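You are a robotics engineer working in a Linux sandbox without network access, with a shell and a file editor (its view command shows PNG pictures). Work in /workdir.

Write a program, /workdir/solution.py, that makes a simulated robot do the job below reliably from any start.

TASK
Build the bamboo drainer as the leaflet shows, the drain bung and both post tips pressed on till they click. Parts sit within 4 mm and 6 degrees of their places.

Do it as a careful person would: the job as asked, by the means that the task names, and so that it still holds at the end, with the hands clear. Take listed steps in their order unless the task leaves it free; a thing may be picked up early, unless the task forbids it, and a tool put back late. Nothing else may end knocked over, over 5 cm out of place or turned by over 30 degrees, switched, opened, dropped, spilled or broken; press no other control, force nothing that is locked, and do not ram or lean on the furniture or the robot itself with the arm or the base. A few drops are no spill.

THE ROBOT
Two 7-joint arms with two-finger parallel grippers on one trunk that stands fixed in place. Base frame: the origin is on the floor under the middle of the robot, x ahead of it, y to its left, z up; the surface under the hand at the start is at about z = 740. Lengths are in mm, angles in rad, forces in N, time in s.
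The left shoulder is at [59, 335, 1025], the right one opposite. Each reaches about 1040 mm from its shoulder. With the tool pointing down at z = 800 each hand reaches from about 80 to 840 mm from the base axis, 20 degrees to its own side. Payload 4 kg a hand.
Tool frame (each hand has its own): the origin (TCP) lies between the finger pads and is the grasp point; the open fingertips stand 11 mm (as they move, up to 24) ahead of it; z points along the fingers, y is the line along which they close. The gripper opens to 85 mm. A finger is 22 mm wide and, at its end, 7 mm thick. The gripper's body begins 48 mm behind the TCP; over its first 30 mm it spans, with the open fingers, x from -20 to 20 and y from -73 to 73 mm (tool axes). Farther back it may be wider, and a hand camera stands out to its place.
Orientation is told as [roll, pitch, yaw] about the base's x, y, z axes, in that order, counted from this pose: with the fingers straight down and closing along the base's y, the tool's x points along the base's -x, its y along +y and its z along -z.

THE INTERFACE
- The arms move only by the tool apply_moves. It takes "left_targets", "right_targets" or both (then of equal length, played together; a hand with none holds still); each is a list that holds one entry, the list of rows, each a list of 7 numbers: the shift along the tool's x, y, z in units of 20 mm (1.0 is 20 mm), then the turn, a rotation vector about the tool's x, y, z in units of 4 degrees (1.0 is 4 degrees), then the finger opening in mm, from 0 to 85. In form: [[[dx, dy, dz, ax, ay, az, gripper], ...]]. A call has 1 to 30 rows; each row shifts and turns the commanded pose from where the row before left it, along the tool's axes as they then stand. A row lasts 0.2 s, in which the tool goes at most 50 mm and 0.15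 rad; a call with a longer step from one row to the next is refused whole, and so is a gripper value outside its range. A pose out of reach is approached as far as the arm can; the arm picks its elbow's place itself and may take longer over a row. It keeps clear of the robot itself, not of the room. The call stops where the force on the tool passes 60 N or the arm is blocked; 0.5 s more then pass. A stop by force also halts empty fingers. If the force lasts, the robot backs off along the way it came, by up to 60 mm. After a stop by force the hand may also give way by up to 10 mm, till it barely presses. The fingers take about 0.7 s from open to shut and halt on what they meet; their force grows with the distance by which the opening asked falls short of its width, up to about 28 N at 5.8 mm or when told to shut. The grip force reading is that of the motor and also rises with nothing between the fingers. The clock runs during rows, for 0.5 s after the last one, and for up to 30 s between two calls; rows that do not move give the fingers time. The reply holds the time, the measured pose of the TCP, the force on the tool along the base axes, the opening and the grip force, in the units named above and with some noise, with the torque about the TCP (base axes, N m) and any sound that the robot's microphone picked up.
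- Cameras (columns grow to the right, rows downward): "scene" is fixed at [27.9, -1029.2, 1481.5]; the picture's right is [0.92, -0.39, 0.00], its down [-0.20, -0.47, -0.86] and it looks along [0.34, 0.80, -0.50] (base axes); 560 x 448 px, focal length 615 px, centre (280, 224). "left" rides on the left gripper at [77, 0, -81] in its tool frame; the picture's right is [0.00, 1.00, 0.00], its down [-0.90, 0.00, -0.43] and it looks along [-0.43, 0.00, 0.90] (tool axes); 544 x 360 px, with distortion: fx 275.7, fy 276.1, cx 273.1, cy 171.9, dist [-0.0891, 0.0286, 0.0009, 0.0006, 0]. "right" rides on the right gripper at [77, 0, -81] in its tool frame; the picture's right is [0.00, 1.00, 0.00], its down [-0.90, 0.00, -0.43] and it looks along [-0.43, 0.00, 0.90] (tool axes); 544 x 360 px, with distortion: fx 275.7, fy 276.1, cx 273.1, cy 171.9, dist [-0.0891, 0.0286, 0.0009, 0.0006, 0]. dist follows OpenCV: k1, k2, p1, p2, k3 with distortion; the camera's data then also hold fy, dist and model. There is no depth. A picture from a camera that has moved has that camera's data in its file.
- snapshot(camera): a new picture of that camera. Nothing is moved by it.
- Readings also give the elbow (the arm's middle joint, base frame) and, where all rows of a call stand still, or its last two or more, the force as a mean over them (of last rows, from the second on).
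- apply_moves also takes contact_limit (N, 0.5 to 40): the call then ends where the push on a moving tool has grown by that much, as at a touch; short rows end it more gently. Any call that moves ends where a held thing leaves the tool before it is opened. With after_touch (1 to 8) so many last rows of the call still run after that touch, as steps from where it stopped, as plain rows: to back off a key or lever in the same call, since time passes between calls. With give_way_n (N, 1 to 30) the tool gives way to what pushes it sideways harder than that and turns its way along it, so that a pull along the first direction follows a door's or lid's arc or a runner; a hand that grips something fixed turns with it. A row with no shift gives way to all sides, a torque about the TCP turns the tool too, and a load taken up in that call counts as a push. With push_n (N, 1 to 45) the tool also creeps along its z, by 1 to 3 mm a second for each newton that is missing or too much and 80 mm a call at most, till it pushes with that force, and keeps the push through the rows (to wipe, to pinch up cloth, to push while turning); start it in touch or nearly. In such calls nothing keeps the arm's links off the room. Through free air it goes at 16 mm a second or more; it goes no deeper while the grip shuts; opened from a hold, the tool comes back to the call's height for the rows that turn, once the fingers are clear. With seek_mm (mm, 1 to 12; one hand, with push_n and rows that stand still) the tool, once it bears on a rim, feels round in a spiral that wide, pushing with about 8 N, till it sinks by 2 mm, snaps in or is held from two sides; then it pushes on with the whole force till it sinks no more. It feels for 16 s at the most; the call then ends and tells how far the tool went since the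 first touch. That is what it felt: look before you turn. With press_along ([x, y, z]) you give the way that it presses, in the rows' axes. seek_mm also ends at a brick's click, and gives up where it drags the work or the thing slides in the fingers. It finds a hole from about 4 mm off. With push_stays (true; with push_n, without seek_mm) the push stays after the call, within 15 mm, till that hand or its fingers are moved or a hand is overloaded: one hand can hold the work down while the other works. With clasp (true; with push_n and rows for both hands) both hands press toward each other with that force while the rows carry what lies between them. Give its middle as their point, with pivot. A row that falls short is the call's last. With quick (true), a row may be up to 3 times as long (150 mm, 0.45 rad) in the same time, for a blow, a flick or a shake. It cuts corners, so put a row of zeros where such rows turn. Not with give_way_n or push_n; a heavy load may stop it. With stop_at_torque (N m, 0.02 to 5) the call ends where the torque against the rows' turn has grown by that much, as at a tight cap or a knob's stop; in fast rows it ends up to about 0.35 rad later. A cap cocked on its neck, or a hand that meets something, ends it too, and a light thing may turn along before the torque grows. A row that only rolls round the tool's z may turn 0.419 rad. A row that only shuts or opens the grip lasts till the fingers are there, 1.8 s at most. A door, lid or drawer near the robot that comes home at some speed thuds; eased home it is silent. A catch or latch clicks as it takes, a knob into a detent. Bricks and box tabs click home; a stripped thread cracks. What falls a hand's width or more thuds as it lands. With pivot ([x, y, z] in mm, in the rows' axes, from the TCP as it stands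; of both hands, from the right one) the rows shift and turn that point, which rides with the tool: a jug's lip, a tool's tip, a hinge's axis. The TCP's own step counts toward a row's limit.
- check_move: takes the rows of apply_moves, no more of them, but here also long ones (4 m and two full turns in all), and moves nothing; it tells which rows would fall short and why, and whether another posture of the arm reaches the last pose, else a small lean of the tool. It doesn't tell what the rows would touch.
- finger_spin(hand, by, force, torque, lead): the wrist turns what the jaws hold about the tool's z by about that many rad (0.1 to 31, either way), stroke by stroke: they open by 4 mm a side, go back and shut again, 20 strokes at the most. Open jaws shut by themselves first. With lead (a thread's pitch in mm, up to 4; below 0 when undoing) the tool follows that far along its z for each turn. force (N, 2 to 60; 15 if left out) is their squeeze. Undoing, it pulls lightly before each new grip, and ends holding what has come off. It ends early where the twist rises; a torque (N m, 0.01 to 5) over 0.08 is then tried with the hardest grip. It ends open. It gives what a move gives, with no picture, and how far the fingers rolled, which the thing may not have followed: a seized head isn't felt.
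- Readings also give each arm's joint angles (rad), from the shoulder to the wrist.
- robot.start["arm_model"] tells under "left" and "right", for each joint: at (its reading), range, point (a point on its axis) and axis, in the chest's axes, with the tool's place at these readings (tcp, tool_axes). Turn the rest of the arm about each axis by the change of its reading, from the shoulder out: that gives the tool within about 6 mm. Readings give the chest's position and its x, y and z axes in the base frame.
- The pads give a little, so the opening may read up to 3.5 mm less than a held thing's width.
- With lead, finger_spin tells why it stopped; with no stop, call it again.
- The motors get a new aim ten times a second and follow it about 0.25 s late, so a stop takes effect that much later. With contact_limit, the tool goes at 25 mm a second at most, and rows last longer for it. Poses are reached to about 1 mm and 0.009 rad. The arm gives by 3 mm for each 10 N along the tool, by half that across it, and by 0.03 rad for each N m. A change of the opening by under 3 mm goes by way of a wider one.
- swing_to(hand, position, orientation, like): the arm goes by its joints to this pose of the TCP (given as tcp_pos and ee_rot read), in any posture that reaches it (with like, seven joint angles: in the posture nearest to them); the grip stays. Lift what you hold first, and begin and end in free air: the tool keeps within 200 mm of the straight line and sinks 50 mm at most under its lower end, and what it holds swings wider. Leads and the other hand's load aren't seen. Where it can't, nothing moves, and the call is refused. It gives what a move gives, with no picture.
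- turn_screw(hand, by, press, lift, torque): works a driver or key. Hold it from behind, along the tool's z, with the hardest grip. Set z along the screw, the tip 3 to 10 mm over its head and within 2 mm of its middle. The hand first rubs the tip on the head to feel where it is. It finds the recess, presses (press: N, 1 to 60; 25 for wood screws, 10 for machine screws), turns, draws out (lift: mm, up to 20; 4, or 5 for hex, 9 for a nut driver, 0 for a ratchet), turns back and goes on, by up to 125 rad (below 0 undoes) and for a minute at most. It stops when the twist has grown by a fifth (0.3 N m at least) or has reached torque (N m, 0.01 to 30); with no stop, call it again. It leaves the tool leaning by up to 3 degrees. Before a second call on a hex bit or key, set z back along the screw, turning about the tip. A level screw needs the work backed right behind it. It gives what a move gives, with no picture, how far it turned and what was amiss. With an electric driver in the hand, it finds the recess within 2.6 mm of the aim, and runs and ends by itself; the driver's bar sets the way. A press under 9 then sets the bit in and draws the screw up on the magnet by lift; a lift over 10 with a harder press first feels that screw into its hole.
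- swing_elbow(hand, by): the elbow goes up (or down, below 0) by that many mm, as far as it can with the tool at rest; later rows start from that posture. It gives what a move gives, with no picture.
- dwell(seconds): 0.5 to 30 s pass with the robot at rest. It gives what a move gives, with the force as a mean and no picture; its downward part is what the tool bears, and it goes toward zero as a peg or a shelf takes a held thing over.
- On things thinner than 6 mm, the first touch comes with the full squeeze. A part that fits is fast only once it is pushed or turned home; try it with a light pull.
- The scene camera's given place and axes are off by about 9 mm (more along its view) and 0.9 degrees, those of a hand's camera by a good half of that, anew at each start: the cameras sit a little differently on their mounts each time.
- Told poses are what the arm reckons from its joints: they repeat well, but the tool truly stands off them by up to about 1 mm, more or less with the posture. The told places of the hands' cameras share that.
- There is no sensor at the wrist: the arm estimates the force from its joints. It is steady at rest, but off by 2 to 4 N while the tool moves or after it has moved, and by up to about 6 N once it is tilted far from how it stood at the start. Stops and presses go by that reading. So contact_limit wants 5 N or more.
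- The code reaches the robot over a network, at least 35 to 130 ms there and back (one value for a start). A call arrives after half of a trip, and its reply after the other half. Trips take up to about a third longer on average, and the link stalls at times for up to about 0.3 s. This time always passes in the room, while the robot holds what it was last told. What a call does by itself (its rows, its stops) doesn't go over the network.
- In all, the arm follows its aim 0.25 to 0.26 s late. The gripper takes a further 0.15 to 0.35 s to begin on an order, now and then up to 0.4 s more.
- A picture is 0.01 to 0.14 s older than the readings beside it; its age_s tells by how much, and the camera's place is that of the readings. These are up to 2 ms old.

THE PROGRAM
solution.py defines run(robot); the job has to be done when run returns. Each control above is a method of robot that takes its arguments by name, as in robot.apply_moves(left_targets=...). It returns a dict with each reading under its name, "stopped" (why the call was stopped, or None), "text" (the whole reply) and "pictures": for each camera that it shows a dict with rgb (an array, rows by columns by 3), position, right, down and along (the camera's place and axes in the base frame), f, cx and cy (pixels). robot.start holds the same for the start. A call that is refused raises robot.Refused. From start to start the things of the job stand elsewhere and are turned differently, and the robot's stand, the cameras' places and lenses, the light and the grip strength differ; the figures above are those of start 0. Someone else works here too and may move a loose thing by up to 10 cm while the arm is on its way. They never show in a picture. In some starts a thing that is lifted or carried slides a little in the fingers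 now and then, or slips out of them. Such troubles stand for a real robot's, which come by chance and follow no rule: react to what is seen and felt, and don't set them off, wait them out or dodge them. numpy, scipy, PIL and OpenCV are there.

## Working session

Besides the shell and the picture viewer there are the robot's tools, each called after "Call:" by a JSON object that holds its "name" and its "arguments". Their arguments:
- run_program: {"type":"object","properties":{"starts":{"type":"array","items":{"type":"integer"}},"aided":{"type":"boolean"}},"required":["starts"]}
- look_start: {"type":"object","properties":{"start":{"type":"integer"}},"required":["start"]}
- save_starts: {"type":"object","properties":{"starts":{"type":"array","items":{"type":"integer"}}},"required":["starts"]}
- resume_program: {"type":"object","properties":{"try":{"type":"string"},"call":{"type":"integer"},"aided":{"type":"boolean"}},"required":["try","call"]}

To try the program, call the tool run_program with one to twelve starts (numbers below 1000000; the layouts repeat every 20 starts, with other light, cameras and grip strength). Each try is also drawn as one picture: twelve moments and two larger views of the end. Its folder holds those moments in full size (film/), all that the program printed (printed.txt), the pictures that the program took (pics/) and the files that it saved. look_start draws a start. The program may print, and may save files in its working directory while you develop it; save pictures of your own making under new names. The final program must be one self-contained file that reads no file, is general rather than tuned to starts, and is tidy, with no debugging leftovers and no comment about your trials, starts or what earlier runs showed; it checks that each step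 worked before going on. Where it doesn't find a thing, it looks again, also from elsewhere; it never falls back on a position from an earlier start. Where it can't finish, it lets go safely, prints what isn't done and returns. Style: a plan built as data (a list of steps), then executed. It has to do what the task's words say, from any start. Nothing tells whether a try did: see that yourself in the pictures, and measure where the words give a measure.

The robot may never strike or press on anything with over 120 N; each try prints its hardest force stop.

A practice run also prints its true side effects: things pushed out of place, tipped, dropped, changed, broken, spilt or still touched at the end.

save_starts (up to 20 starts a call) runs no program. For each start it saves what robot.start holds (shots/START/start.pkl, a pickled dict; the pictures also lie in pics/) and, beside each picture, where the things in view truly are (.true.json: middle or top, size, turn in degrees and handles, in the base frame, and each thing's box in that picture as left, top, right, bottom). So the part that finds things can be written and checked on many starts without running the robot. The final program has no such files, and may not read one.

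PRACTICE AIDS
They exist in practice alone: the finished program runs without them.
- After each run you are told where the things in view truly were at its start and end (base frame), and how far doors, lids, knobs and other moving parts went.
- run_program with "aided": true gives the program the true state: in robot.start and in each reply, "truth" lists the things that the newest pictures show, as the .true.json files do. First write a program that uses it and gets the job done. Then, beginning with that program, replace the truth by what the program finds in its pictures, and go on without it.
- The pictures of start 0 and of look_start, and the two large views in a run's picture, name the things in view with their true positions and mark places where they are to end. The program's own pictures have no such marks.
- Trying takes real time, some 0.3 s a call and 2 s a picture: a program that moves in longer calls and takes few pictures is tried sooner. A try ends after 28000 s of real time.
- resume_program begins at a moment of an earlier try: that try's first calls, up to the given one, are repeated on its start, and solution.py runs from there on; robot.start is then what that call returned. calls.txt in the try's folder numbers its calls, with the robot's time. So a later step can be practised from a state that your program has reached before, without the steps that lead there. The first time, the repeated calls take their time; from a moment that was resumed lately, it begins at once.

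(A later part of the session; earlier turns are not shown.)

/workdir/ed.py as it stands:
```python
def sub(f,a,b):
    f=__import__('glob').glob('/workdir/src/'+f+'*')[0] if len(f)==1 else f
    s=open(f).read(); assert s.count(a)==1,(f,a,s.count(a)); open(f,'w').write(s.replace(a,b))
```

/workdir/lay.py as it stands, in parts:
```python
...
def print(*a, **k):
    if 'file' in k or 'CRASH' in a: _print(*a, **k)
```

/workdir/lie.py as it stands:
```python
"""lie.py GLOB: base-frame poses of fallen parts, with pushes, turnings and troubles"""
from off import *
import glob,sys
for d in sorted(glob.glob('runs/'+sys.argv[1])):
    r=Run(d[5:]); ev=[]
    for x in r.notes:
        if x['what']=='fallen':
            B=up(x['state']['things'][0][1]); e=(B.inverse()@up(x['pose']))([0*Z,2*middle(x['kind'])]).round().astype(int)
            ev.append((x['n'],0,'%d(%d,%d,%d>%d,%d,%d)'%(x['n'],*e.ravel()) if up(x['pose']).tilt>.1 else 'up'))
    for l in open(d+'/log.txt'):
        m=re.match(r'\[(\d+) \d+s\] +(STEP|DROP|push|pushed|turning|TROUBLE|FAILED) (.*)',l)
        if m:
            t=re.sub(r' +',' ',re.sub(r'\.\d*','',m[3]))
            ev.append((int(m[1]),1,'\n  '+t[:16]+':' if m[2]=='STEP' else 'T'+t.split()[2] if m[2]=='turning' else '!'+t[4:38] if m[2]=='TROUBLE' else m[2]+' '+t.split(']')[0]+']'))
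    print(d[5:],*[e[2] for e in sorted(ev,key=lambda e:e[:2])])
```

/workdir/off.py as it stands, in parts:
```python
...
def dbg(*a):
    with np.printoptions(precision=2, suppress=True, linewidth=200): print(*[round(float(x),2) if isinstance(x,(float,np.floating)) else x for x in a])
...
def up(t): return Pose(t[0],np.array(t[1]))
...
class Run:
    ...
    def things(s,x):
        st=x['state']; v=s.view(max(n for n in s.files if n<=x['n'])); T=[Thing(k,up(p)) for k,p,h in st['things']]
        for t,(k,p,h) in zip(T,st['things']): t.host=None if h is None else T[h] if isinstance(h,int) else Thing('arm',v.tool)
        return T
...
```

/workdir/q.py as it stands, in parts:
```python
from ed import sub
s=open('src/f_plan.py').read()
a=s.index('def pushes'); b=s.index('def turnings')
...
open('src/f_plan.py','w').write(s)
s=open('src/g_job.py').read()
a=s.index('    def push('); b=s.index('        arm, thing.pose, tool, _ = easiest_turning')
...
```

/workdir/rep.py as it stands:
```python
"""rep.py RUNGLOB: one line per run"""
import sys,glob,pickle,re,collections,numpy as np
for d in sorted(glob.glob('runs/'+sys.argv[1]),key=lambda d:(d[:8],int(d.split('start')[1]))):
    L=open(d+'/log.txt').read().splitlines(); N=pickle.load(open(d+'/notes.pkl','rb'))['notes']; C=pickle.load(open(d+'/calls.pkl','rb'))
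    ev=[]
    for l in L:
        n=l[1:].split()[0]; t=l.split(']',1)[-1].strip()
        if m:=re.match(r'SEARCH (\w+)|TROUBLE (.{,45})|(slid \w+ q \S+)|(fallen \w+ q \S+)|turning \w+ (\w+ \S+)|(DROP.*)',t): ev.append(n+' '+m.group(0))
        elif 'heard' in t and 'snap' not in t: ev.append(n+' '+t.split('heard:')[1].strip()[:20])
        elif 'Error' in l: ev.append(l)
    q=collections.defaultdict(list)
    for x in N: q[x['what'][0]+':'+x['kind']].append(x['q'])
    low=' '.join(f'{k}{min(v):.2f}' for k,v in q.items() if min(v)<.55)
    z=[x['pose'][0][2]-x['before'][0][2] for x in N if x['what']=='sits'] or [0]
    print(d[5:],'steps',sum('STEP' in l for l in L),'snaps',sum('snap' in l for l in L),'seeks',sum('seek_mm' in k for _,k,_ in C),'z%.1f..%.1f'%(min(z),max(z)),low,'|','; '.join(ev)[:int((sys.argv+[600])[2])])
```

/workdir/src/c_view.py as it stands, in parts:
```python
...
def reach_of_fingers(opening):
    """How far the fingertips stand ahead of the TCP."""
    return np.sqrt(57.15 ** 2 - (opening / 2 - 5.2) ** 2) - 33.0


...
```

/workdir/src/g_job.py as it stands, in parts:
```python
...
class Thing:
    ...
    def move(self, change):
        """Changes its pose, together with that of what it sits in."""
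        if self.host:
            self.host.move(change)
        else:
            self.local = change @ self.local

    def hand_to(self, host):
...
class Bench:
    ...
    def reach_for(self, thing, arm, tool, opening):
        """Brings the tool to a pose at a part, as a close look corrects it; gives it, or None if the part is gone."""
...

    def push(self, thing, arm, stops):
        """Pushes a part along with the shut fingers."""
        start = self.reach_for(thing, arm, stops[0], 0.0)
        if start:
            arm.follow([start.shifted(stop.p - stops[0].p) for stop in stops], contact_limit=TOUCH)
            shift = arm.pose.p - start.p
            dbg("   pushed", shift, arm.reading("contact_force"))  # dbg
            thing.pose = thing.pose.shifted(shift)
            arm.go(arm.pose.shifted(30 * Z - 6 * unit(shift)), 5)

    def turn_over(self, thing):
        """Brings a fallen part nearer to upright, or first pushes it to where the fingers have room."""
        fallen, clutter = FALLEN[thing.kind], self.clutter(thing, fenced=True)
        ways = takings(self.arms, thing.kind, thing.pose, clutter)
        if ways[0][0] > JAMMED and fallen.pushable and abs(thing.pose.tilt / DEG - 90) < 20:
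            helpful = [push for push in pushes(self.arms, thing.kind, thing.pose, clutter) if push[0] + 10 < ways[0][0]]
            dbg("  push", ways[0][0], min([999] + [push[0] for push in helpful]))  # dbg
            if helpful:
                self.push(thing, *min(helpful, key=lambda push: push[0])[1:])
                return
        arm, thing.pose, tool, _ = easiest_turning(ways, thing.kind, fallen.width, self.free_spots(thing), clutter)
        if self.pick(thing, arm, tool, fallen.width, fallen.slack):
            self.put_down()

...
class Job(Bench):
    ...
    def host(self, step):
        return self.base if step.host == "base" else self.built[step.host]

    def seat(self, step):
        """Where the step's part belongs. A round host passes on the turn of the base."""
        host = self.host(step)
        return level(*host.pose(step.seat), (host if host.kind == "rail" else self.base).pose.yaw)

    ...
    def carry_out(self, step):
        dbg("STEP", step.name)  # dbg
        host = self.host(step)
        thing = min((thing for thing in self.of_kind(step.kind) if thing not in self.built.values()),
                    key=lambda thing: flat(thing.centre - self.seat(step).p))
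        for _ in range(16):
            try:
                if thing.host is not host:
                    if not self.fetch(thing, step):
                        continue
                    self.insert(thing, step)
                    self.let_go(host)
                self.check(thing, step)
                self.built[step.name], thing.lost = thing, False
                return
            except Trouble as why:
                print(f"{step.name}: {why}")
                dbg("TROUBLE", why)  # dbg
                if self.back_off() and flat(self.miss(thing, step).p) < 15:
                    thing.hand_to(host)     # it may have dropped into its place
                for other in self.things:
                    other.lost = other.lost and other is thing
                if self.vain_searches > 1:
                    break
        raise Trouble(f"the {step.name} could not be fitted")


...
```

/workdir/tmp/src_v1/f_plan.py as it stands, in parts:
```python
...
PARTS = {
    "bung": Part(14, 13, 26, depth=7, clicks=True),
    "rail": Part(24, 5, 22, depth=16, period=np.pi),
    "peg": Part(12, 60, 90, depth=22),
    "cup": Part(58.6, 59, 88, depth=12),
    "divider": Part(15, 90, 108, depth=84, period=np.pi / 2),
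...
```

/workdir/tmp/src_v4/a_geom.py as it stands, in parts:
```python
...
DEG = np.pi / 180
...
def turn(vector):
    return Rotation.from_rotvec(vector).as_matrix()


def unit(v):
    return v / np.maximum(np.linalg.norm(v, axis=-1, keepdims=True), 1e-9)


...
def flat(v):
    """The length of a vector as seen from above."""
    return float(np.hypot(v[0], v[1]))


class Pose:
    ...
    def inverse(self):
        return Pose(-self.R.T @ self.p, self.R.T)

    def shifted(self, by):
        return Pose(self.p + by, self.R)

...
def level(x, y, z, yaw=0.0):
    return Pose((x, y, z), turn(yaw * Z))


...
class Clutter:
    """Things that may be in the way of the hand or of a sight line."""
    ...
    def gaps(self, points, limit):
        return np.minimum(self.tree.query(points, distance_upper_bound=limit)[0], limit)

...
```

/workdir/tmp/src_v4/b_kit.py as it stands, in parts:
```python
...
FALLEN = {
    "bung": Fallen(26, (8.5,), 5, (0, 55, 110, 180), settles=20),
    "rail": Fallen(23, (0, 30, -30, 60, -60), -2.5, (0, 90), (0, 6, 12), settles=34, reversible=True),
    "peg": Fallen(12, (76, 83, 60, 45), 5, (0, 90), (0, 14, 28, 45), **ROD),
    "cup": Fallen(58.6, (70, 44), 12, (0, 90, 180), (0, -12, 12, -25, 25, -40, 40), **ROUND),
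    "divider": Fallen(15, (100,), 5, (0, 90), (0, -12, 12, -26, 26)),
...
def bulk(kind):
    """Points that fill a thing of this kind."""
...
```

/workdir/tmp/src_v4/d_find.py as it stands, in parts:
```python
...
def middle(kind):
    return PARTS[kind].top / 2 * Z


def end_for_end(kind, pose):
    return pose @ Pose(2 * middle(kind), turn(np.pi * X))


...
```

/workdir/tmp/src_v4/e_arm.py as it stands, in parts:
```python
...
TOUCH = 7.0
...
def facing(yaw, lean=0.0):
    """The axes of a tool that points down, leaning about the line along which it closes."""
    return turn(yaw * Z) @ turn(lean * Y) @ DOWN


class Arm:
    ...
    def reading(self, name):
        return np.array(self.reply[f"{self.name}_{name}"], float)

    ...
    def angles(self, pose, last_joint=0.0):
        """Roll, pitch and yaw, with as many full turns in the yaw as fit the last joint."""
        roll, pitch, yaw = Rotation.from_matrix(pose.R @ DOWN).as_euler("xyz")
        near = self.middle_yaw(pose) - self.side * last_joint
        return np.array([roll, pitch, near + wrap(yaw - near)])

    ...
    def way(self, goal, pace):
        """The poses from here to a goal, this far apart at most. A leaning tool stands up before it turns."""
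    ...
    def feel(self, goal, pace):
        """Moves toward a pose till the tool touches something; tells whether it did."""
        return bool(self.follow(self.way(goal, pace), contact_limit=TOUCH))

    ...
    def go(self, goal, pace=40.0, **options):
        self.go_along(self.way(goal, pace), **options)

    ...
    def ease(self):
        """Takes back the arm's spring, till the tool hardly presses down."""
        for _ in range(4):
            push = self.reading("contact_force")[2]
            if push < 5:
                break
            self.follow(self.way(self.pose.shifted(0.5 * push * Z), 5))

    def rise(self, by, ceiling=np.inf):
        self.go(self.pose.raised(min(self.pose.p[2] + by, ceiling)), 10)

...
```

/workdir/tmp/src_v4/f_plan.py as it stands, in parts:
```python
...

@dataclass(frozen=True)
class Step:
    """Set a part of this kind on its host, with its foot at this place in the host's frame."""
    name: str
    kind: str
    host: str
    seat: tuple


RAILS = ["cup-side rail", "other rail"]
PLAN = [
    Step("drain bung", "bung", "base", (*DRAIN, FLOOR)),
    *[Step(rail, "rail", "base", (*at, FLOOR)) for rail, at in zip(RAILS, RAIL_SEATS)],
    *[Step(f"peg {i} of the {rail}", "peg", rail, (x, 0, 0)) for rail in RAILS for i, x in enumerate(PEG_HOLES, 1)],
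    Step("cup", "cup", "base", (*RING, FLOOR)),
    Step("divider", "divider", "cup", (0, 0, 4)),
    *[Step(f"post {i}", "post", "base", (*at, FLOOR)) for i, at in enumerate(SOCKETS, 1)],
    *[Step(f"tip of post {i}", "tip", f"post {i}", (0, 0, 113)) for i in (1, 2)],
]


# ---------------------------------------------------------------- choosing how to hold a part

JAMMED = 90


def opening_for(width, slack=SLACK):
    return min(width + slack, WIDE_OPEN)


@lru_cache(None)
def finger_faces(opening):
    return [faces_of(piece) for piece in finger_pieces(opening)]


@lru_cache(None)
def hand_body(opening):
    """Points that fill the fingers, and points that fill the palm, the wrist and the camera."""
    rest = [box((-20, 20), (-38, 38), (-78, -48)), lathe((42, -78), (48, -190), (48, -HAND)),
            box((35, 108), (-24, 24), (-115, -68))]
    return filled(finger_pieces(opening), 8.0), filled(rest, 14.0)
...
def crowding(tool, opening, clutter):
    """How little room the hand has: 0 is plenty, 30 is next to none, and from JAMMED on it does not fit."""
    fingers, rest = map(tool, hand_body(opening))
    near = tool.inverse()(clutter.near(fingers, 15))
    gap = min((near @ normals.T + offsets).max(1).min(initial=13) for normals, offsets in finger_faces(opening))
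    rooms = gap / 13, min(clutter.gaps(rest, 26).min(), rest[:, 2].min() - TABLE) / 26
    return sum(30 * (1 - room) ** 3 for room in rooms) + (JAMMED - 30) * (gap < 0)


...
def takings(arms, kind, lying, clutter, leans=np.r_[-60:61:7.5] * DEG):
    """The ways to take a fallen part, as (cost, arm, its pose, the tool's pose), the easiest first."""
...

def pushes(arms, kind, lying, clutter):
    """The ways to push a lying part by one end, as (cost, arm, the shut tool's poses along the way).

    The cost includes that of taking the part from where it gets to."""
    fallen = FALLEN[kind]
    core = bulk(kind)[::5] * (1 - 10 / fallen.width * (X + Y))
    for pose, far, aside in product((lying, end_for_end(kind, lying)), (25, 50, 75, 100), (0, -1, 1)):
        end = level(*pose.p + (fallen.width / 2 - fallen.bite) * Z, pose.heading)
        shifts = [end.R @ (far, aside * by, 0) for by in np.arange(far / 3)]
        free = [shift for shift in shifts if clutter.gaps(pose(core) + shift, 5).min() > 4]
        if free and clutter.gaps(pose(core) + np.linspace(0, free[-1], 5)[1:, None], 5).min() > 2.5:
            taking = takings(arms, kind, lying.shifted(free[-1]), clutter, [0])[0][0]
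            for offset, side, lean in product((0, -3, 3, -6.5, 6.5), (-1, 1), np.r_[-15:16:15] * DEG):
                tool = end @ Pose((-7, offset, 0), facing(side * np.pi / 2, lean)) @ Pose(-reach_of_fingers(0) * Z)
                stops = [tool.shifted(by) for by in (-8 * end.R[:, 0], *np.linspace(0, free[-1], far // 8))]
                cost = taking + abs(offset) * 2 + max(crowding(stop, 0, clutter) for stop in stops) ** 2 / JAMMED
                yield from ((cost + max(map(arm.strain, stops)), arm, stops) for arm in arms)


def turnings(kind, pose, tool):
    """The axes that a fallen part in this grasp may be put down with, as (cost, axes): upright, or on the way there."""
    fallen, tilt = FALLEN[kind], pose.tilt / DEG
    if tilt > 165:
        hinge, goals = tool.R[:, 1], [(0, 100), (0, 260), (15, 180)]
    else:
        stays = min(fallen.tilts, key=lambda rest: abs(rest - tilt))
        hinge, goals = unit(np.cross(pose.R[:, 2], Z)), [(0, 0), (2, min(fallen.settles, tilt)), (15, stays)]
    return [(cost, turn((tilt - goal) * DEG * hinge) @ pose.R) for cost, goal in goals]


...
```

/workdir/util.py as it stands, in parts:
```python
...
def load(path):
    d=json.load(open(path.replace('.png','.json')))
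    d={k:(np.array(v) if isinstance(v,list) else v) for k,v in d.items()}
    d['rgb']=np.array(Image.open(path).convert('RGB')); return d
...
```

```bash
cd /workdir && python lie.py '030_start32' | sed -n '7,8p' | cut -c1-1700; W=175 ./lg 030_start32 143 151 'checkp'; W=150 ./lg 030_start32 440 585 'checkp\|locate base\|pressed\|travel\|found' | head -90
```

```text
  peg 3 of the cup: !fingers did not get down to the pe 
  peg 4 of the cup: 
143 sits peg q 0.93 d [-0.05 -0.24 -0.41] [-0. -0.36 0.] at [509. -36.8 745.2]
143 STEP peg 2 of the cup-side rail
143 grasp peg left 0.62 [374.84 202.32 829.14] [0. 0. -0.89]
143 travel z [141. 141. 142. 142. 142. 143. 143. 144. 144. 144. 145. 145. 145. 146. 146.] j [0.7 0.79 0.03 1.22 -0.03 1.15 2.2]
145 locate peg q 0.96 d [-0.06 -0.14 0.] [0. 0. 0.03] at [374.8 202.2 745.]
148 shut 11.9 34.9 miss [-0.52 0.33 0.92] force [-1.3 0.5 -0.5]
149 travel z [129. 129. 129. 129. 129. 129. 131. 132. 134. 135. 137. 139. 139.] j [0.34 0.36 -0.05 2.13 0.03 0.64 2.75]
151 reply: row 12: the held thing left the tool; the commanded pose is now the measured one
151 TROUBLE the part slipped out of the fingers
469 fallen peg q 0.2 d [0. 0. 0.] [0. 0. 0.] at [557.7 331.5 749.]
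488 fallen peg q 0.97 d [0. -0. 0.] [0. 0. 0.] at [340.7 191. 744.9]
488 grasp peg left 9.18 [340.74 191.01 829.06] [0. 0. 129.84]
490 locate peg q 0.85 d [-0.99 0.38 0.] [0. 0. 0.] at [339.8 191.4 744.9]
493 shut 11.9 34.8 miss [0.52 -0.01 0.83] force [-0.4 1.1 -0.1]
497 held peg q 0.8 d [0.72 -0.35 0.38] [0.23 0.28 0.03] at [504.8 0.5 794.4]
497 locate rail q 0.31 d [4.65 3.13 0.] [0. -0. -0.93] at [508.7 44.1 745.1]
497 SEARCH rail [504.08 40.97 745.12]
497 SEARCH base [454.52 5.14 740.]
507 held peg q 0.89 d [0.02 0.05 0.04] [-0.22 -0.57 -0.02] at [508.8 3.8 795.6]
507 locate rail q 0.61 d [1.66 0.92 0.] [0. -0. -0.15] at [509.3 44.1 745.5]
510 down [0.3 0.17 -1.17] [-2.3 -0.1 2.7]
512 in [0.59 0.69 -1.16] [0.2 0.3 3.]
515 sits peg q 0.87 d [0.43 -0.21 -0.35] [0.58 -0.15 0.] at [510.5 3.9 745.2]
515 STEP peg 3 of the cup-side rail
515 grasp peg left 1.23 [417.43 245.54 829.14] [0. 0. -0.86]
518 locate peg q 0.6 d [0.53 -4.9 0.] [0. 0. 0.97] at [418. 240.6 745.]
520 TROUBLE the fingers did not get down to the peg
522 SEARCH peg [417.96 240.65 745.]
522 SEARCH rack [355. 218.52 740.]
529 locate rack q 0.3 d [7.01 -2.49 0.] [0. 0. -1.74] at [362. 216. 740.]
529 grasp peg left 2.44 [426.9 227.31 830.18] [0. 7. 159.46]
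532 locate peg q 1.0 d [0.99 0.28 0.] [0. 0. 0.02] at [428.9 227.2 745.]
535 shut 11.9 34.6 miss [0.44 -0.31 0.81] force [-0.5 -1.2 -1.1]
539 held peg q 0.5 d [0.41 -0.27 0.31] [0.31 0.14 0.95] at [509. 42.7 795.1]
539 locate rail q 0.57 d [-0.07 -0.88 0.] [0. 0. 0.04] at [509.2 43.2 745.5]
542 down [0.51 -0.01 0.56] [0. 1.7 4.6]
544 in [0.61 0.26 0.66] [1.4 0.1 1.7]
547 sits peg q 0.78 d [0.93 -0.3 0.42] [-0.18 -0.77 -0.02] at [510.1 42.9 745.9]
547 STEP peg 4 of the cup-side rail
547 grasp peg left 0.42 [387.13 231.25 829.14] [0. 0. 24.47]
549 locate peg q 0.87 d [-1.01 0. 0.] [0. 0. -0.02] at [386.1 231.3 745.]
552 shut 11.9 34.7 miss [-0.09 0.01 0.32] force [-1.7 1.2 1.]
556 held peg q 0.78 d [-0.04 -0.13 -0.02] [0.05 -0.43 -0.02] at [508.6 83.4 795.5]
556 locate rail q 0.66 d [-0.16 0.37 0.] [0. -0. 0.07] at [509. 43.5 745.5]
559 down [0.95 0.65 -0.27] [-1. 2.4 3.3]
561 in [0.91 0.75 -0.27] [-0.2 0.4 0.8]
564 sits peg q 0.94 d [0.29 -0.08 0.11] [0.31 -0.28 -0.02] at [508.5 83.5 745.5]
564 STEP peg 5 of the cup-side rail
564 grasp peg left 0.65 [340.06 191.52 829.14] [0. 0. -5.55]
566 locate peg q 0.36 d [-0.14 0.08 0.] [0. 0. -0.01] at [339.9 191.6 745.]
566 SEARCH peg [340.06 191.52 745.]
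566 SEARCH rack [363.09 211.38 740.]
573 locate rack q 0.84 d [0.2 -0.13 0.] [0. 0. 0.23] at [363.3 211.3 740.]
579 locate peg q 0.34 d [1.39 -3.42 0.] [0. 0. 1.02] at [341.7 187.9 745.]
585 fallen peg q 0.71 d [0. -0. 0.] [0. 0. 0.] at [491.9 2.2 751.]
585 push 135.68 999
585 turning peg left 137.61 [498. 97. 775.] [25. 35. 106.] [434. 92. 840.] [0. -52. 51.]
```

View /workdir/runs/030_start32/film.png

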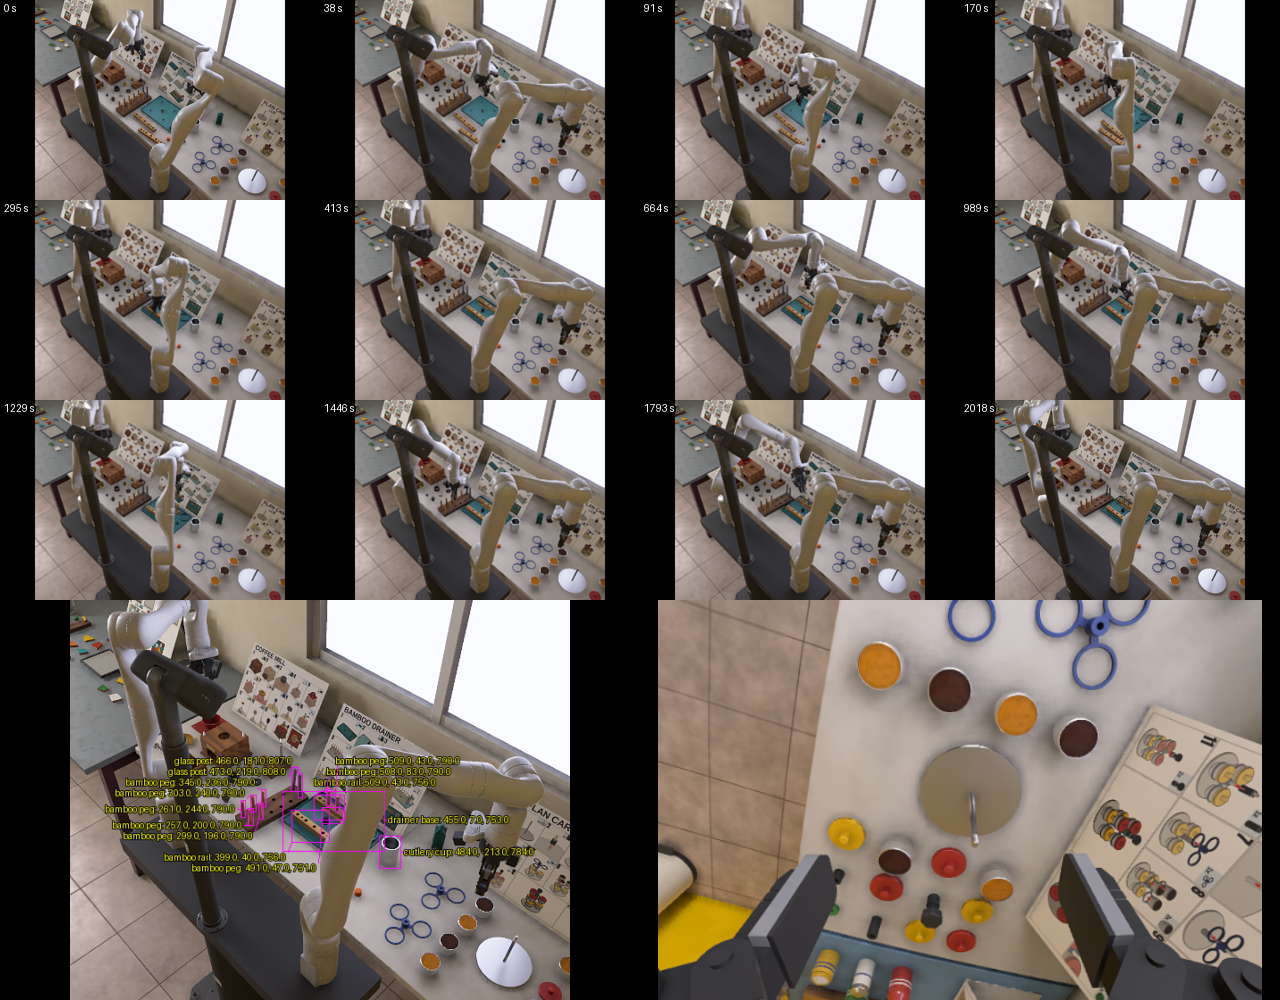

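```bash
cd /workdir && python lie.py '030_start32' | grep 'peg 2 of' | cut -c1-1700;  W=130 ./lg 030_start32 380 470 'checkp\|pressed\|travel' | head -40; python - <<'E'
import pickle
C=pickle.load(open('/workdir/runs/030_start32/calls.pkl','rb'))
for i in (149,150,151,152): 
    n,k,d=C[i]; print(i,n,len(k.get('left_targets',[[]])[0]),d.get('left_tcp_pos'),d.get('stopped'))
E
```

```text
  peg 2 of the cup: !part slipped out of the fingers !peg does not sit in its place 173(-100,31,11>-10,37,11) push 113 24] pushed [ -9 -59 0 ] 197(-80,32,11>10,37,11) push 110 40] pushed [-10 32 0] 221(-88,34,11>2,36,11) push 115 42] pushed [ -6 -33 2 ] 244(20,37,11>-70,33,11) push 111 43] pushed [-10 31 -0] 269(-82,35,11>8,36,11) push 115 48] pushed [-8 32 0] 289(-91,37,11>-1,35,11) push 108 50] pushed [ -3 -21 2 ] 312(-87,37,11>3,36,11) push 110 56] pushed [ -3 -24 2 ] 332(-80,37,11>10,37,11) push 111 999] T123 !left hand did not arrive (stopped  357(-80,36,11>10,36,11) push 113 999] T126 !left hand did not arrive (stopped  377(10,36,11>-80,36,11) push 114 54] pushed [-9 30 -0] 397(-91,37,11>-1,36,11) push 107 55] pushed [ -5 -26 1 ] 421(-83,36,11>6,36,11) push 108 999] T122 !left hand did not arrive (stopped  469(-313,106,8>-336,32,41) up 
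380 locate peg q 0.49 d [-0.32 -0.52 0.] [0. 0. -0.06] at [490.3 -2.4 751.]
383 pushed [-9.25 30.41 -0.27] [-1.7 -0.1 0.1]
384 SEARCH peg [481.01 28.01 750.73]
391 locate base q 0.88 d [-0.02 -0.25 -0.] [-0. -0. 0.09] at [454. 6.8 740.]
391 found peg (([490., 98., 751.]), 90, 0.9) (([388., 137., 762.]), 87, 0.59)
397 locate base q 0.88 d [0.36 -0.1 0.] [0. 0. 0.02] at [454.3 6.7 740.]
397 fallen peg q 0.81 d [0. 0. 0.] [0. 0. 0.] at [489.6 98.8 751.]
397 found peg (([490., 99., 751.]), 90, 0.81)
397 push 107.62 55.59
403 locate peg q 0.5 d [-0.31 -0.52 0.] [-0. 0. 0.04] at [489.3 98.3 751.]
406 pushed [-5.72 -26.86 1.5] [-0.2 -1.3 2.3]
407 SEARCH peg [483.56 71.43 752.5]
414 locate base q 0.89 d [-0.27 -0.29 0.] [-0. -0. 0.2] at [454.1 6.4 740.]
414 found peg (([515., 48., 751.]), 90, 1.0) (([489., 92., 751.]), 90, 0.84)
421 locate base q 0.76 d [0.27 -0.08 0.] [0. 0. -0.05] at [454.3 6.4 740.]
421 fallen peg q 0.77 d [0. 0. 0.] [0. 0. 0.] at [488.4 91.6 751.]
421 found peg (([488., 92., 751.]), 90, 0.77)
421 push 108.87 999
421 turning peg left 122.83 [497. 91. 774.] [27. 42. 110.] [427. 91. 835.] [-0. -45. 22.]
428 locate peg q 1.0 d [1.2 -0.89 0.] [0. 0. -0.23] at [492.1 0.7 751.]
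429 TROUBLE the left hand did not arrive (row 5: the force on the tool changed by as much as was asked)
432 SEARCH peg [492.07 0.74 751.]
438 locate base q 0.5 d [0.21 -1.22 -0.] [-0. -0. 0.3] at [454.5 5.1 740.]
438 found peg (([488., 91., 751.]), 90, 0.94) (([514., 51., 747.]), 81, 0.77) (([391., 73., 765.]), 89, 0.63)
444 locate base q 0.22 d [2.01 -2.63 0.] [0. 0. -0.35] at [456.5 2.5 740.]
444 found peg (([491., 2., 751.]), 90, 1.0) (([516., 113., 756.]), 90, 0.86)
450 locate base q 0.2 d [2.9 -1.75 0.] [0. -0. -0.34] at [457.4 3.4 740.]
450 found peg (([516., 109., 757.]), 90, 0.9) (([392., 33., 766.]), 90, 0.57) (([489., 93., 751.]), 90, 0.53)
456 locate base q 0.34 d [-6.49 -3.29 0.] [-0. 0. -0.36] at [448. 1.8 740.]
456 found peg (([393., -26., 746.]), 90, 0.93) (([392., 137., 746.]), 86, 0.89)
462 found peg (([517., 121., 756.]), 89, 0.9) (([553., 340., 742.]), 74, 0.38) (([461., 379., 753.]), 80, 0.33)
469 fallen peg q 0.2 d [0. 0. 0.] [0. 0. 0.] at [557.7 331.5 749.]
469 found peg (([558., 331., 749.]), 67, 0.2)
149 apply_moves 4 [375.0, 202.2, 859.1] None
150 apply_moves 1 [375.3, 201.9, 869.8] None
151 apply_moves 12 [501.2, 15.2, 877.2] stopped in row 12 (left hand): the held thing left the tool; the commanded pose is now the measured one
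152 apply_moves 6 [501.7, 15.5, 927.4] None
```

```bash
cd /workdir && cat > t_orth.py <<'E'
from off import *
import sys
for run in ('030_start32','030_start34'):
    r=Run(run); out=[];last=None
    for x in r.notes:
        R=np.array(x['state']['things'][0][1][1]); e=np.abs(R.T@R-np.eye(3)).max()
        if e!=last: out.append('%d:%.0e'%(x['n'],e)); last=e
    print(run,*out[::2])
E
python t_orth.py; python rep.py '022*' 10 | grep -o 'start[0-9]*\|l:base[0-9.]*' | tr '\n' ' '; cat lay.py drop.py
```

```text
030_start32 52:4e-16 103:5e-15 143:6e-14 173:5e-13 197:4e-12 221:4e-11 244:4e-10 269:3e-09 289:3e-08 312:3e-07 332:2e-06 357:2e-05 377:2e-04 397:2e-03 421:2e-02 444:1e-01 515:1e-14 564:1e-13
030_start34 52:2e-16 92:2e-15 156:3e-14 190:3e-13 224:3e-12 258:2e-11 292:2e-10 351:3e-09 389:3e-08 429:4e-07
start20 start21 l:base0.51 start22 l:base0.38 start23 l:base0.28 start24 start25 l:base0.40 start26 l:base0.20 start27 start28 l:base0.20 start29 l:base0.45 start30 l:base0.44 start33 l:base0.17 
# ---- practice only: lay parts at awkward places
class _Enough(Exception): pass
_D = {'t0': _time.time(), 'end': 1e9, 'rng': np.random.default_rng()}
_L = {'peg 1 of the cup-side rail': [(-112, 36.5, 0), (-80, -36.5, 0)], 'peg 3 of the cup-side rail': [(-105, -76, 0), (-100, 112, 0)],
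      'cup': [(-100, 128, 0), (-30, 128, 0)]}
_play, _carry, _insert = Arm.play, Job.carry_out, Job.insert
def _play2(self, rows, **options):
    if _time.time() - _D['t0'] > 2400: raise RuntimeError('time budget')
    if _S['n'] > _D['end']: _D['end'] = 1e9; raise _Enough()
    return _play(self, rows, **options)
def _insert2(self, thing, step):
    if step.name not in _L: return _insert(self, thing, step)
    options = _L.pop(step.name); u, v, a = options[int(self.base.pose.p[1] > -50) % len(options)]; arm = self.arm
    lean, z = (50, 36) if thing.kind == 'cup' else (14, 4 + 5 * (abs(v) < 100))
    pose = self.base.pose @ level(u, v, z, a * DEG) @ Pose(R=turn(lean * DEG * Y))
    c, turned = easiest_turn(arm, thing.kind, pose, thing.local.inverse(), self.clutter(thing))
    tool = turned @ thing.local.inverse(); self.travel(tool.shifted(50 * Z)); arm.feel(tool, 4)
    dbg('DROP', thing.kind, self.base.pose.inverse()(thing.pose.p).round())
    arm.grip(arm.opening + 8); arm.grip(arm.opening); arm.rise(60); arm.grip(0)
    raise Trouble('dropped')
def _carry2(self, step):
    thing = min((thing for thing in self.of_kind(step.kind) if thing not in self.built.values()), key=lambda thing: flat(thing.centre - self.seat(step).p))
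    _D['end'] = _S['n'] + 170
    try: _carry(self, step)
    except (Trouble, _Enough) as why:
        dbg('FAILED', step.name); _D['end'] = 1e9; self.withdraw(); self.built['x' + step.name] = thing; thing.lost = False
    self.vain_searches = 0
Arm.play, Job.carry_out, Job.insert = _play2, _carry2, _insert2

_print = print
def print(*a, **k):
    if 'file' in k or 'CRASH' in a: _print(*a, **k)

# ---- practice only: let parts fall on purpose
class _Enough(Exception): pass
_D = {'at': None, 't0': _time.time(), 'end': 1e9, 'rng': np.random.default_rng()}
_P = dict(bung=0, rail=0, peg=0.4, cup=1, divider=0, post=0.3, tip=0)
_AGAIN = 0
_play, _carry = Arm.play, Job.carry_out
def _play2(self, rows, **options):
    job = _S['job']
    if _time.time() - _D['t0'] > 3600: raise RuntimeError('time budget')
    if _S['n'] > _D['end']: _D['end'] = 1e9; raise _Enough()
    if _D.get('next') and not job.held: _D['at'] = _D.pop('next')
    if job.things and job.held and _D['at'] is not None and np.abs(rows).max() > 0:
        k = _D['at']; _D['at'] -= len(rows)
        if len(rows) > k:
            _D['at'] = None
            if k > 24: _play(self, rows[:k - 24], **options); rows, k = rows[k - 24:], 24
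            rs = [[*map(float, r), self.asked if i < k else min(self.opening + 10, 85)] for i, r in enumerate((list(rows) + [np.zeros(6)] * 3)[:k + 4])]
            self.reply = self.robot.apply_moves(**{f"{self.name}_targets": [rs]}, **options)
            dbg('DROP', job.held.kind, job.base.pose.inverse()(job.held.pose.p).round())
            self.grip(0)
            if _D['rng'].random() < _AGAIN: _D['next'] = int(_D['rng'].integers(3, 22)); _D['end'] = _S['n'] + 260
            raise Trouble('dropped')
    return _play(self, rows, **options)
def _carry2(self, step):
    _D['at'] = int(_D['rng'].integers(4, 16 if step.kind == "cup" else 21)) if _D['rng'].random() < _P[step.kind] else None
    _D.pop('next', None)
    thing = min((thing for thing in self.of_kind(step.kind) if thing not in self.built.values()), key=lambda thing: flat(thing.centre - self.seat(step).p))
    _D['end'] = _S['n'] + 200
    try: _carry(self, step)
    except (Trouble, _Enough) as why:
        dbg('FAILED', step.name); _D['at'] = None; _D['end'] = 1e9; self.withdraw(); self.built['x' + step.name] = thing
    self.vain_searches = 0
Arm.play, Job.carry_out = _play2, _carry2
_print = print
def print(*a, **k):
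    if 'file' in k or 'CRASH' in a: _print(*a, **k)
```

```bash
cd /workdir && cat > e1.py <<'E'
from ed import sub
sub('g','''            self.local = change @ self.local
''','''            self.local = Pose(change(self.local.p), Rotation.from_matrix(change.R @ self.local.R).as_matrix())
''')
s=open('src/f_plan.py').read()
a=s.index('def pushes('); b=s.index('def turnings(')
s=s[:a]+'''@dataclass
class Nudge:
    """A way to shift a lying part by strokes of the shut fingers, which all begin in the same pose."""
    cost: float
    shift: np.ndarray
    strokes: tuple          # their lengths
    starts: list            # where they may begin, as (cost, the pose of the fingertips)


def pushes(kind, lying):
    """The nudges that push a part along by one end."""
    fallen = FALLEN[kind]
    for pose, far in product((lying, end_for_end(kind, lying)), range(25, 160, 12)):
        end = level(*pose.p + (fallen.width / 2 - fallen.bite) * Z, pose.heading)
        starts = [(2 * abs(offset), end @ Pose((-15, offset, 0), facing(yaw * DEG, lean * DEG)))
                  for offset, yaw, lean in product((0, -3, 3, -6.5, 6.5), (-90, 90), (0, -10, 10))]
        yield Nudge(10 + far / 50, far * end.R[:, 0], (far + 8,), starts)


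def rollings(kind, lying):
    """The nudges that roll a part by its top. It goes half as far as a stroke, and so makes room for a longer one."""
    top = lying(middle(kind)) + (FALLEN[kind].width / 2 - 2) * Z
    for side, last in product((-90, 90), (6, 15, 24)):
        frame, strokes = level(*top, lying.heading + side * DEG), (6, 12, last)
        starts = [(ahead / 2 + 3 * abs(along), frame @ Pose((ahead, along * PARTS[kind].top, 0), axes))
                  for ahead, along in product((4, 6.5), (0, -0.3, 0.3))
                  for axes in (facing(0), facing(0, 6 * DEG), facing(np.pi), facing(np.pi, -6 * DEG))]
        yield Nudge(5, sum(strokes) / 2 * frame.R[:, 0], strokes, starts)


def easiest_nudge(arms, kind, lying, clutter, limit, sorts=(rollings, pushes)):
    """The nudge that makes a lying part easiest to take, as (the cost of both, arm, the tool's pose, nudge)."""
    core = lying(bulk(kind)[::5] * (1 - 10 / FALLEN[kind].width * (X + Y)))
    best = (limit, None, None, None)
    for i, sort in enumerate(sorts, 1):
        for nudge in sort(kind, lying):
            if clutter.gaps(core + np.linspace(nudge.shift, 0, 6, endpoint=False)[:, None], 4).min() < 3:
                continue
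            after = lying.shifted(nudge.shift)
            rest = takings(arms, kind, after, clutter, [0])[0][0]
            if rest > JAMMED:
                rest = easiest_nudge(arms, kind, after, clutter, rest, sorts[i:])[0]
            for cost, tips in nudge.starts:
                cost += nudge.cost + rest
                stops = [(tips @ Pose(-reach_of_fingers(0) * Z)).shifted(by * unit(nudge.shift))
                         for by in np.linspace(0, max(nudge.strokes), 2 + max(nudge.strokes) // 10)]
                if cost < best[0]:
                    cost += max(crowding(stop, 0, clutter) for stop in stops) ** 2 / JAMMED
                    ways = [(cost + max(map(arm.strain, stops)), arm, stops[0], nudge) for arm in arms]
                    best = min(best, *ways, key=lambda way: way[0])
    return best


'''+s[b:]
open('src/f_plan.py','w').write(s)
sub('f','''    return sum(30 * (1 - room) ** 3 for room in rooms) + (JAMMED - 30) * (gap < 0)''',
'''    return sum(30 * (1 - room) ** 3 + (JAMMED - 30) * (room < least) for room, least in zip(rooms, (0, 0.15)))''')
s=open('src/g_job.py').read()
a=s.index('    def push(self'); b=s.index('        arm, thing.pose, tool, _ = easiest_turning')
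s=s[:a]+'''    def shift(self, thing, arm, tool, nudge):
        start = self.reach_for(thing, arm, tool.shifted(6 * Z), 0.0)
        for stroke in nudge.strokes if start else []:
            arm.go(start, 5, contact_limit=TOUCH)
            arm.feel(start.shifted(-6 * Z), 1.5)
            dbg("   touch", arm.pose.p - start.p, arm.reading("contact_force"))  # dbg
            arm.feel(arm.pose.shifted(stroke * unit(nudge.shift)), 4)
            dbg("   pushed", arm.pose.p - start.p, arm.reading("contact_force"))  # dbg
            thing.pose = thing.pose.shifted(nudge.shift * flat(arm.pose.p - start.p) / sum(nudge.strokes))
            arm.ease()
            arm.rise(7)

    def turn_over(self, thing):
        """Brings a fallen part nearer to upright, or first shifts it to where the fingers have room."""
        fallen, clutter = FALLEN[thing.kind], self.clutter(thing, fenced=True)
        ways = takings(self.arms, thing.kind, thing.pose, clutter)
        if ways[0][0] > 25 and fallen.pushable and abs(thing.pose.tilt / DEG - 90) < 20:
            cost, arm, tool, nudge = easiest_nudge(self.arms, thing.kind, thing.pose, clutter, min(ways[0][0], JAMMED))
            dbg("  push", ways[0][0], cost, nudge and nudge.strokes)  # dbg
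            if nudge:
                self.shift(thing, arm, tool, nudge)
                return
'''+s[b:]
open('src/g_job.py','w').write(s)
sub('g','''                if self.vain_searches > 1:
''','''                troubles += 1
                if self.vain_searches > 1 or troubles > 8:
''')
sub('g','''        host = self.host(step)
        thing = min(''','''        host, troubles = self.host(step), 0
        thing = min(''')
E
python e1.py; rm e1.py; head -12 off.py
cat > t_turn.py <<'E'
"""t_turn.py RUN CALL [u,v,angle ...]: takings and nudges for the part found at that call, or laid elsewhere"""
from off import *
import off,sys,time
class Rb: start=pickle.load(open('shots/0/start.pkl','rb'))
job=Job(Rb); r=Run(sys.argv[1]); n=int(sys.argv[2])
x=[x for x in r.notes if x['n']<=n and x['what']=='fallen'][-1]; T=r.things(x); kind=x['kind']
cl=Clutter([t.cloud for t,l in zip(T,x['state']['lost']) if not l]); B=T[0].pose
L=[up(x['pose'])]+[B@level(u,v,FALLEN[kind].width/2+5*(abs(v)<100),a*DEG)@Pose(R=turn(np.pi/2*Y))@Pose(-middle(kind)) for u,v,a in map(eval,sys.argv[3:])]
for lying in L:
    t=time.time(); c=takings(job.arms,kind,lying,cl)[0][0]
    k,arm,tool,nu=easiest_nudge(job.arms,kind,lying,cl,min(c,JAMMED)) if c>25 else (0,0,0,0)
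    print((B.inverse()@lying)([0*Z,2*middle(kind)]).round().tolist(),round(c),*(['nudge %.0f'%k,nu.strokes,(B.R.T@nu.shift).round(),arm.name,B.inverse()(tool(24*Z)).round(1),(arm.angles(tool)/DEG).round()] if nu else []),'%.0fs'%(time.time()-t))
E
python t_turn.py 030_start32 173 -35,37,0 -35,-37,0 -95,37,0 20,37,0 -35,-73,0 -35,-90,0 -35,73,0 -35,90,0 -140,0,90 -35,-106,0 -35,106,0 -35,19,0; python t_turn.py 030_start32 585; python lie.py '027*' | grep -o 'start.\|cup: .\{90\}'
```

```text
"""offline helpers: exec src, rebuild views from a run"""
import glob as _g, pickle, json, time
from util import sheet
def dbg(*a):
    with np.printoptions(precision=2, suppress=True, linewidth=200): print(*[round(float(x),2) if isinstance(x,(float,np.floating)) else x for x in a])
for _f in sorted(_g.glob('/workdir/src/*.py')): exec(compile(open(_f).read(),_f,'exec'))
from PIL import Image
np.set_printoptions(suppress=True,linewidth=200,precision=2)
_R0=np.diag([-1.,1,-1])
M0=Pose((77,0,-81.6),np.array([[0,1,0],[-.90245,0,-.4308],[-.4308,0,.90245]]).T)
def tool_of(d,h): return Pose(d[h+'_tcp_pos'],Rotation.from_euler('xyz',d[h+'_ee_rot']).as_matrix()@_R0)
def run_views(run,hand,mount=None,only=None):
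[[-100.0, 31.0, 11.0], [-10.0, 37.0, 11.0]] 113 nudge 16 (6, 12, 15) [  1. -16.  -0.] right [-81.2  25.7  14.9] [ 0. -6.  5.] 7s
[[-80.0, 37.0, 11.0], [10.0, 37.0, 11.0]] 108 nudge 27 (6, 12, 15) [ -0. -16.  -0.] right [-62.   30.5  14.9] [ 0. -6.  1.] 9s
[[-80.0, -37.0, 11.0], [10.0, -37.0, 11.0]] 112 nudge 18 (6, 12, 24) [ 0. 21.  0.] left [ -8.  -30.5  14.9] [0. 6. 1.] 11s
[[-140.0, 37.0, 11.0], [-50.0, 37.0, 11.0]] 109 nudge 20 (6, 12, 24) [  0. -21.  -0.] right [-95.   30.5  14.9] [ 0. -6.  1.] 10s
[[-25.0, 37.0, 11.0], [65.0, 37.0, 11.0]] 107 nudge 27 (6, 12, 24) [  0. -21.  -0.] left [-7.  30.5 14.9] [ 0. -6.  1.] 10s
[[-80.0, -73.0, 11.0], [10.0, -73.0, 11.0]] 112 nudge 40 (93,) [85. -0.  0.] right [-95.  -79.5  11.9] [  0. -10.   1.] 20s
[[-80.0, -90.0, 11.0], [10.0, -90.0, 11.0]] 103 nudge 53 (93,) [85. -0.  0.] right [-95.  -87.   11.9] [-0. 10.  1.] 20s
[[-80.0, 73.0, 11.0], [10.0, 73.0, 11.0]] 115 17s
[[-80.0, 90.0, 11.0], [10.0, 90.0, 11.0]] 106 17s
[[-140.0, -45.0, 11.0], [-140.0, 45.0, 11.0]] 28 6s
[[-80.0, -106.0, 6.0], [10.0, -106.0, 6.0]] 102 nudge 17 (6, 12, 24) [  0. -21.  -0.] right [ -35.  -112.5    9.9] [ 0. -6.  1.] 9s
[[-80.0, 106.0, 6.0], [10.0, 106.0, 6.0]] 102 nudge 32 (117,) [-109.    0.   -0.] left [ 25.  112.5   6.9] [-0. 10.  1.] 71s
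[[-80.0, 19.0, 11.0], [10.0, 19.0, 11.0]] 10 5s
[[6.0, 37.0, 11.0], [-84.0, 37.0, 11.0]] 128 nudge 41 (6, 12, 15) [  0. -16.  -0.] right [-66.5  30.6  14.9] [ 0. -6.  1.] 11s
start2
cup: DROP peg [-80 -36 8] !ped 140(-85,-31,11>4,-37,11) push 103 11 [12 25 0 ] pushed [13 25 0 
cup: DROP peg [-101 111 3] !ped 330(-92,113,6>-2,116,6) push 27 4 [ 22 -42 0 ] pushed [ 23 -43 
cup: up DROP cup [-30 123 30] !ped 524(-15,128,25>68,125,25) 530(69,129,24>-14,135,28) 543(-125
start7
cup: DROP cup [-100 127 35] !ped 303(-70,128,30>18,128,30) 309(-68,138,50>17,127,29) 322(-70,12
```

```bash
cd /workdir && cat > e1.py <<'E'
s=open('src/f_plan.py').read()
a=s.index('def easiest_nudge('); b=s.index('def turnings(')
s=s[:a]+'''def easiest_nudge(arms, kind, lying, clutter, limit):
    """The nudge that makes a lying part easiest to take, as (the cost of both, arm, the tool's pose, nudge)."""
    core = lying(bulk(kind)[::5] * (1 - 10 / FALLEN[kind].width * (X + Y)))
    best = (limit, None, None, None)
    for nudge in (*rollings(kind, lying), *pushes(kind, lying)):
        if clutter.gaps(core + np.linspace(nudge.shift, 0, 6, endpoint=False)[:, None], 4).min() < 3:
            continue
        taking = takings(arms, kind, lying.shifted(nudge.shift), clutter, [0])[0][0]
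        trail = np.linspace(0, max(nudge.strokes) * unit(nudge.shift), 2 + max(nudge.strokes) // 10)
        for cost, tips in nudge.starts:
            cost += nudge.cost + taking
            if cost < best[0]:
                stops = [(tips @ Pose(-reach_of_fingers(0) * Z)).shifted(by) for by in trail]
                cost += max(crowding(stop, 0, clutter) for stop in stops) ** 2 / JAMMED
                ways = [(cost + max(map(arm.strain, stops)), arm, stops[0], nudge) for arm in arms]
                best = min(best, *ways, key=lambda way: way[0])
    return best


'''+s[b:]
open('src/f_plan.py','w').write(s)
E
python e1.py; rm e1.py; cat >> t_turn.py <<'E'
    if nu:
        c,arm,p,tool=takings(job.arms,kind,lying.shifted(nu.shift),cl)[0]
        print('    then %.0f'%c,B.inverse()(tool([(0,s*8,24) for s in(-1,1)])).round(1).tolist(),(arm.angles(tool)/DEG).round())
E
python t_turn.py 030_start32 173 -35,-73,0 -35,-90,0 -35,106,0; python t_turn.py 027_start2 524 -30,128,0 -100,128,0 60,130,0; sed -n '138,156p' runs/030_start32/calls.txt | cut -c1-80; grep '^\[1[56][019] ' runs/030_start32/log.txt | cut -c1-40
```

```text
[[-100.0, 31.0, 11.0], [-10.0, 37.0, 11.0]] 113 nudge 16 (6, 12, 15) [  1. -16.  -0.] right [-81.2  25.7  14.9] [ 0. -6.  5.] 7s
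    then 7 [[-91.4, 22.9, 12.2], [-90.3, 7.1, 9.4]] [-10.   7.  94.]
[[-80.0, -73.0, 11.0], [10.0, -73.0, 11.0]] 112 nudge 40 (93,) [85. -0.  0.] right [-95.  -79.5  11.9] [  0. -10.   1.] 9s
    then 11 [[81.0, -81.1, 11.2], [81.0, -65.3, 8.4]] [-10.   0. -89.]
[[-80.0, -90.0, 11.0], [10.0, -90.0, 11.0]] 103 nudge 53 (93,) [85. -0.  0.] right [-95.  -87.   11.9] [-0. 10.  1.] 11s
    then 28 [[82.3, -96.1, 17.5], [82.3, -81.1, 12.0]] [-21. -14. -83.]
[[-80.0, 106.0, 6.0], [10.0, 106.0, 6.0]] 102 nudge 32 (117,) [-109.    0.   -0.] left [ 25.  112.5   6.9] [-0. 10.  1.] 26s
    then 1 [[-173.7, 114.0, 3.9], [-173.7, 98.0, 3.9]] [ 0. 15. 91.]
[[-15.0, 128.0, 25.0], [68.0, 125.0, 25.0]] 40 3s
[[-67.0, 115.0, 21.0], [13.0, 115.0, 21.0]] 14 1s
[[-130.0, 115.0, 21.0], [-51.0, 115.0, 21.0]] 9 2s
[[14.0, 117.0, 21.0], [94.0, 117.0, 21.0]] 29 2s
138 326.6 s apply_moves
139 328.8 s apply_moves
140 329.8 s apply_moves
141 331.3 s apply_moves
142 333.1 s apply_moves
143 333.2 s snapshot
144 336.7 s apply_moves
145 336.8 s snapshot
146 338.5 s apply_moves
147 340.5 s apply_moves
148 341.9 s apply_moves
149 343.3 s apply_moves
150 344.2 s apply_moves
151 347.3 s apply_moves
152 349.1 s apply_moves
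153 349.2 s snapshot
154 351.9 s apply_moves
155 352.0 s snapshot
156 355.3 s apply_moves
[151 347s]    reply: stopped in row 12 (
[151 347s] TROUBLE the part slipped out 
[159 359s]    locate base q 0.88 d [-0.1
[159 359s]    sits peg q 0.33 d [ 0.03 -
[159 359s] TROUBLE the peg does not sit 
[161 362s]  SEARCH peg [501.16  15.4  84
[161 362s]    travel z [203. 205. 207. 2
[169 388s]    travel z [174. 174. 173. 1
```

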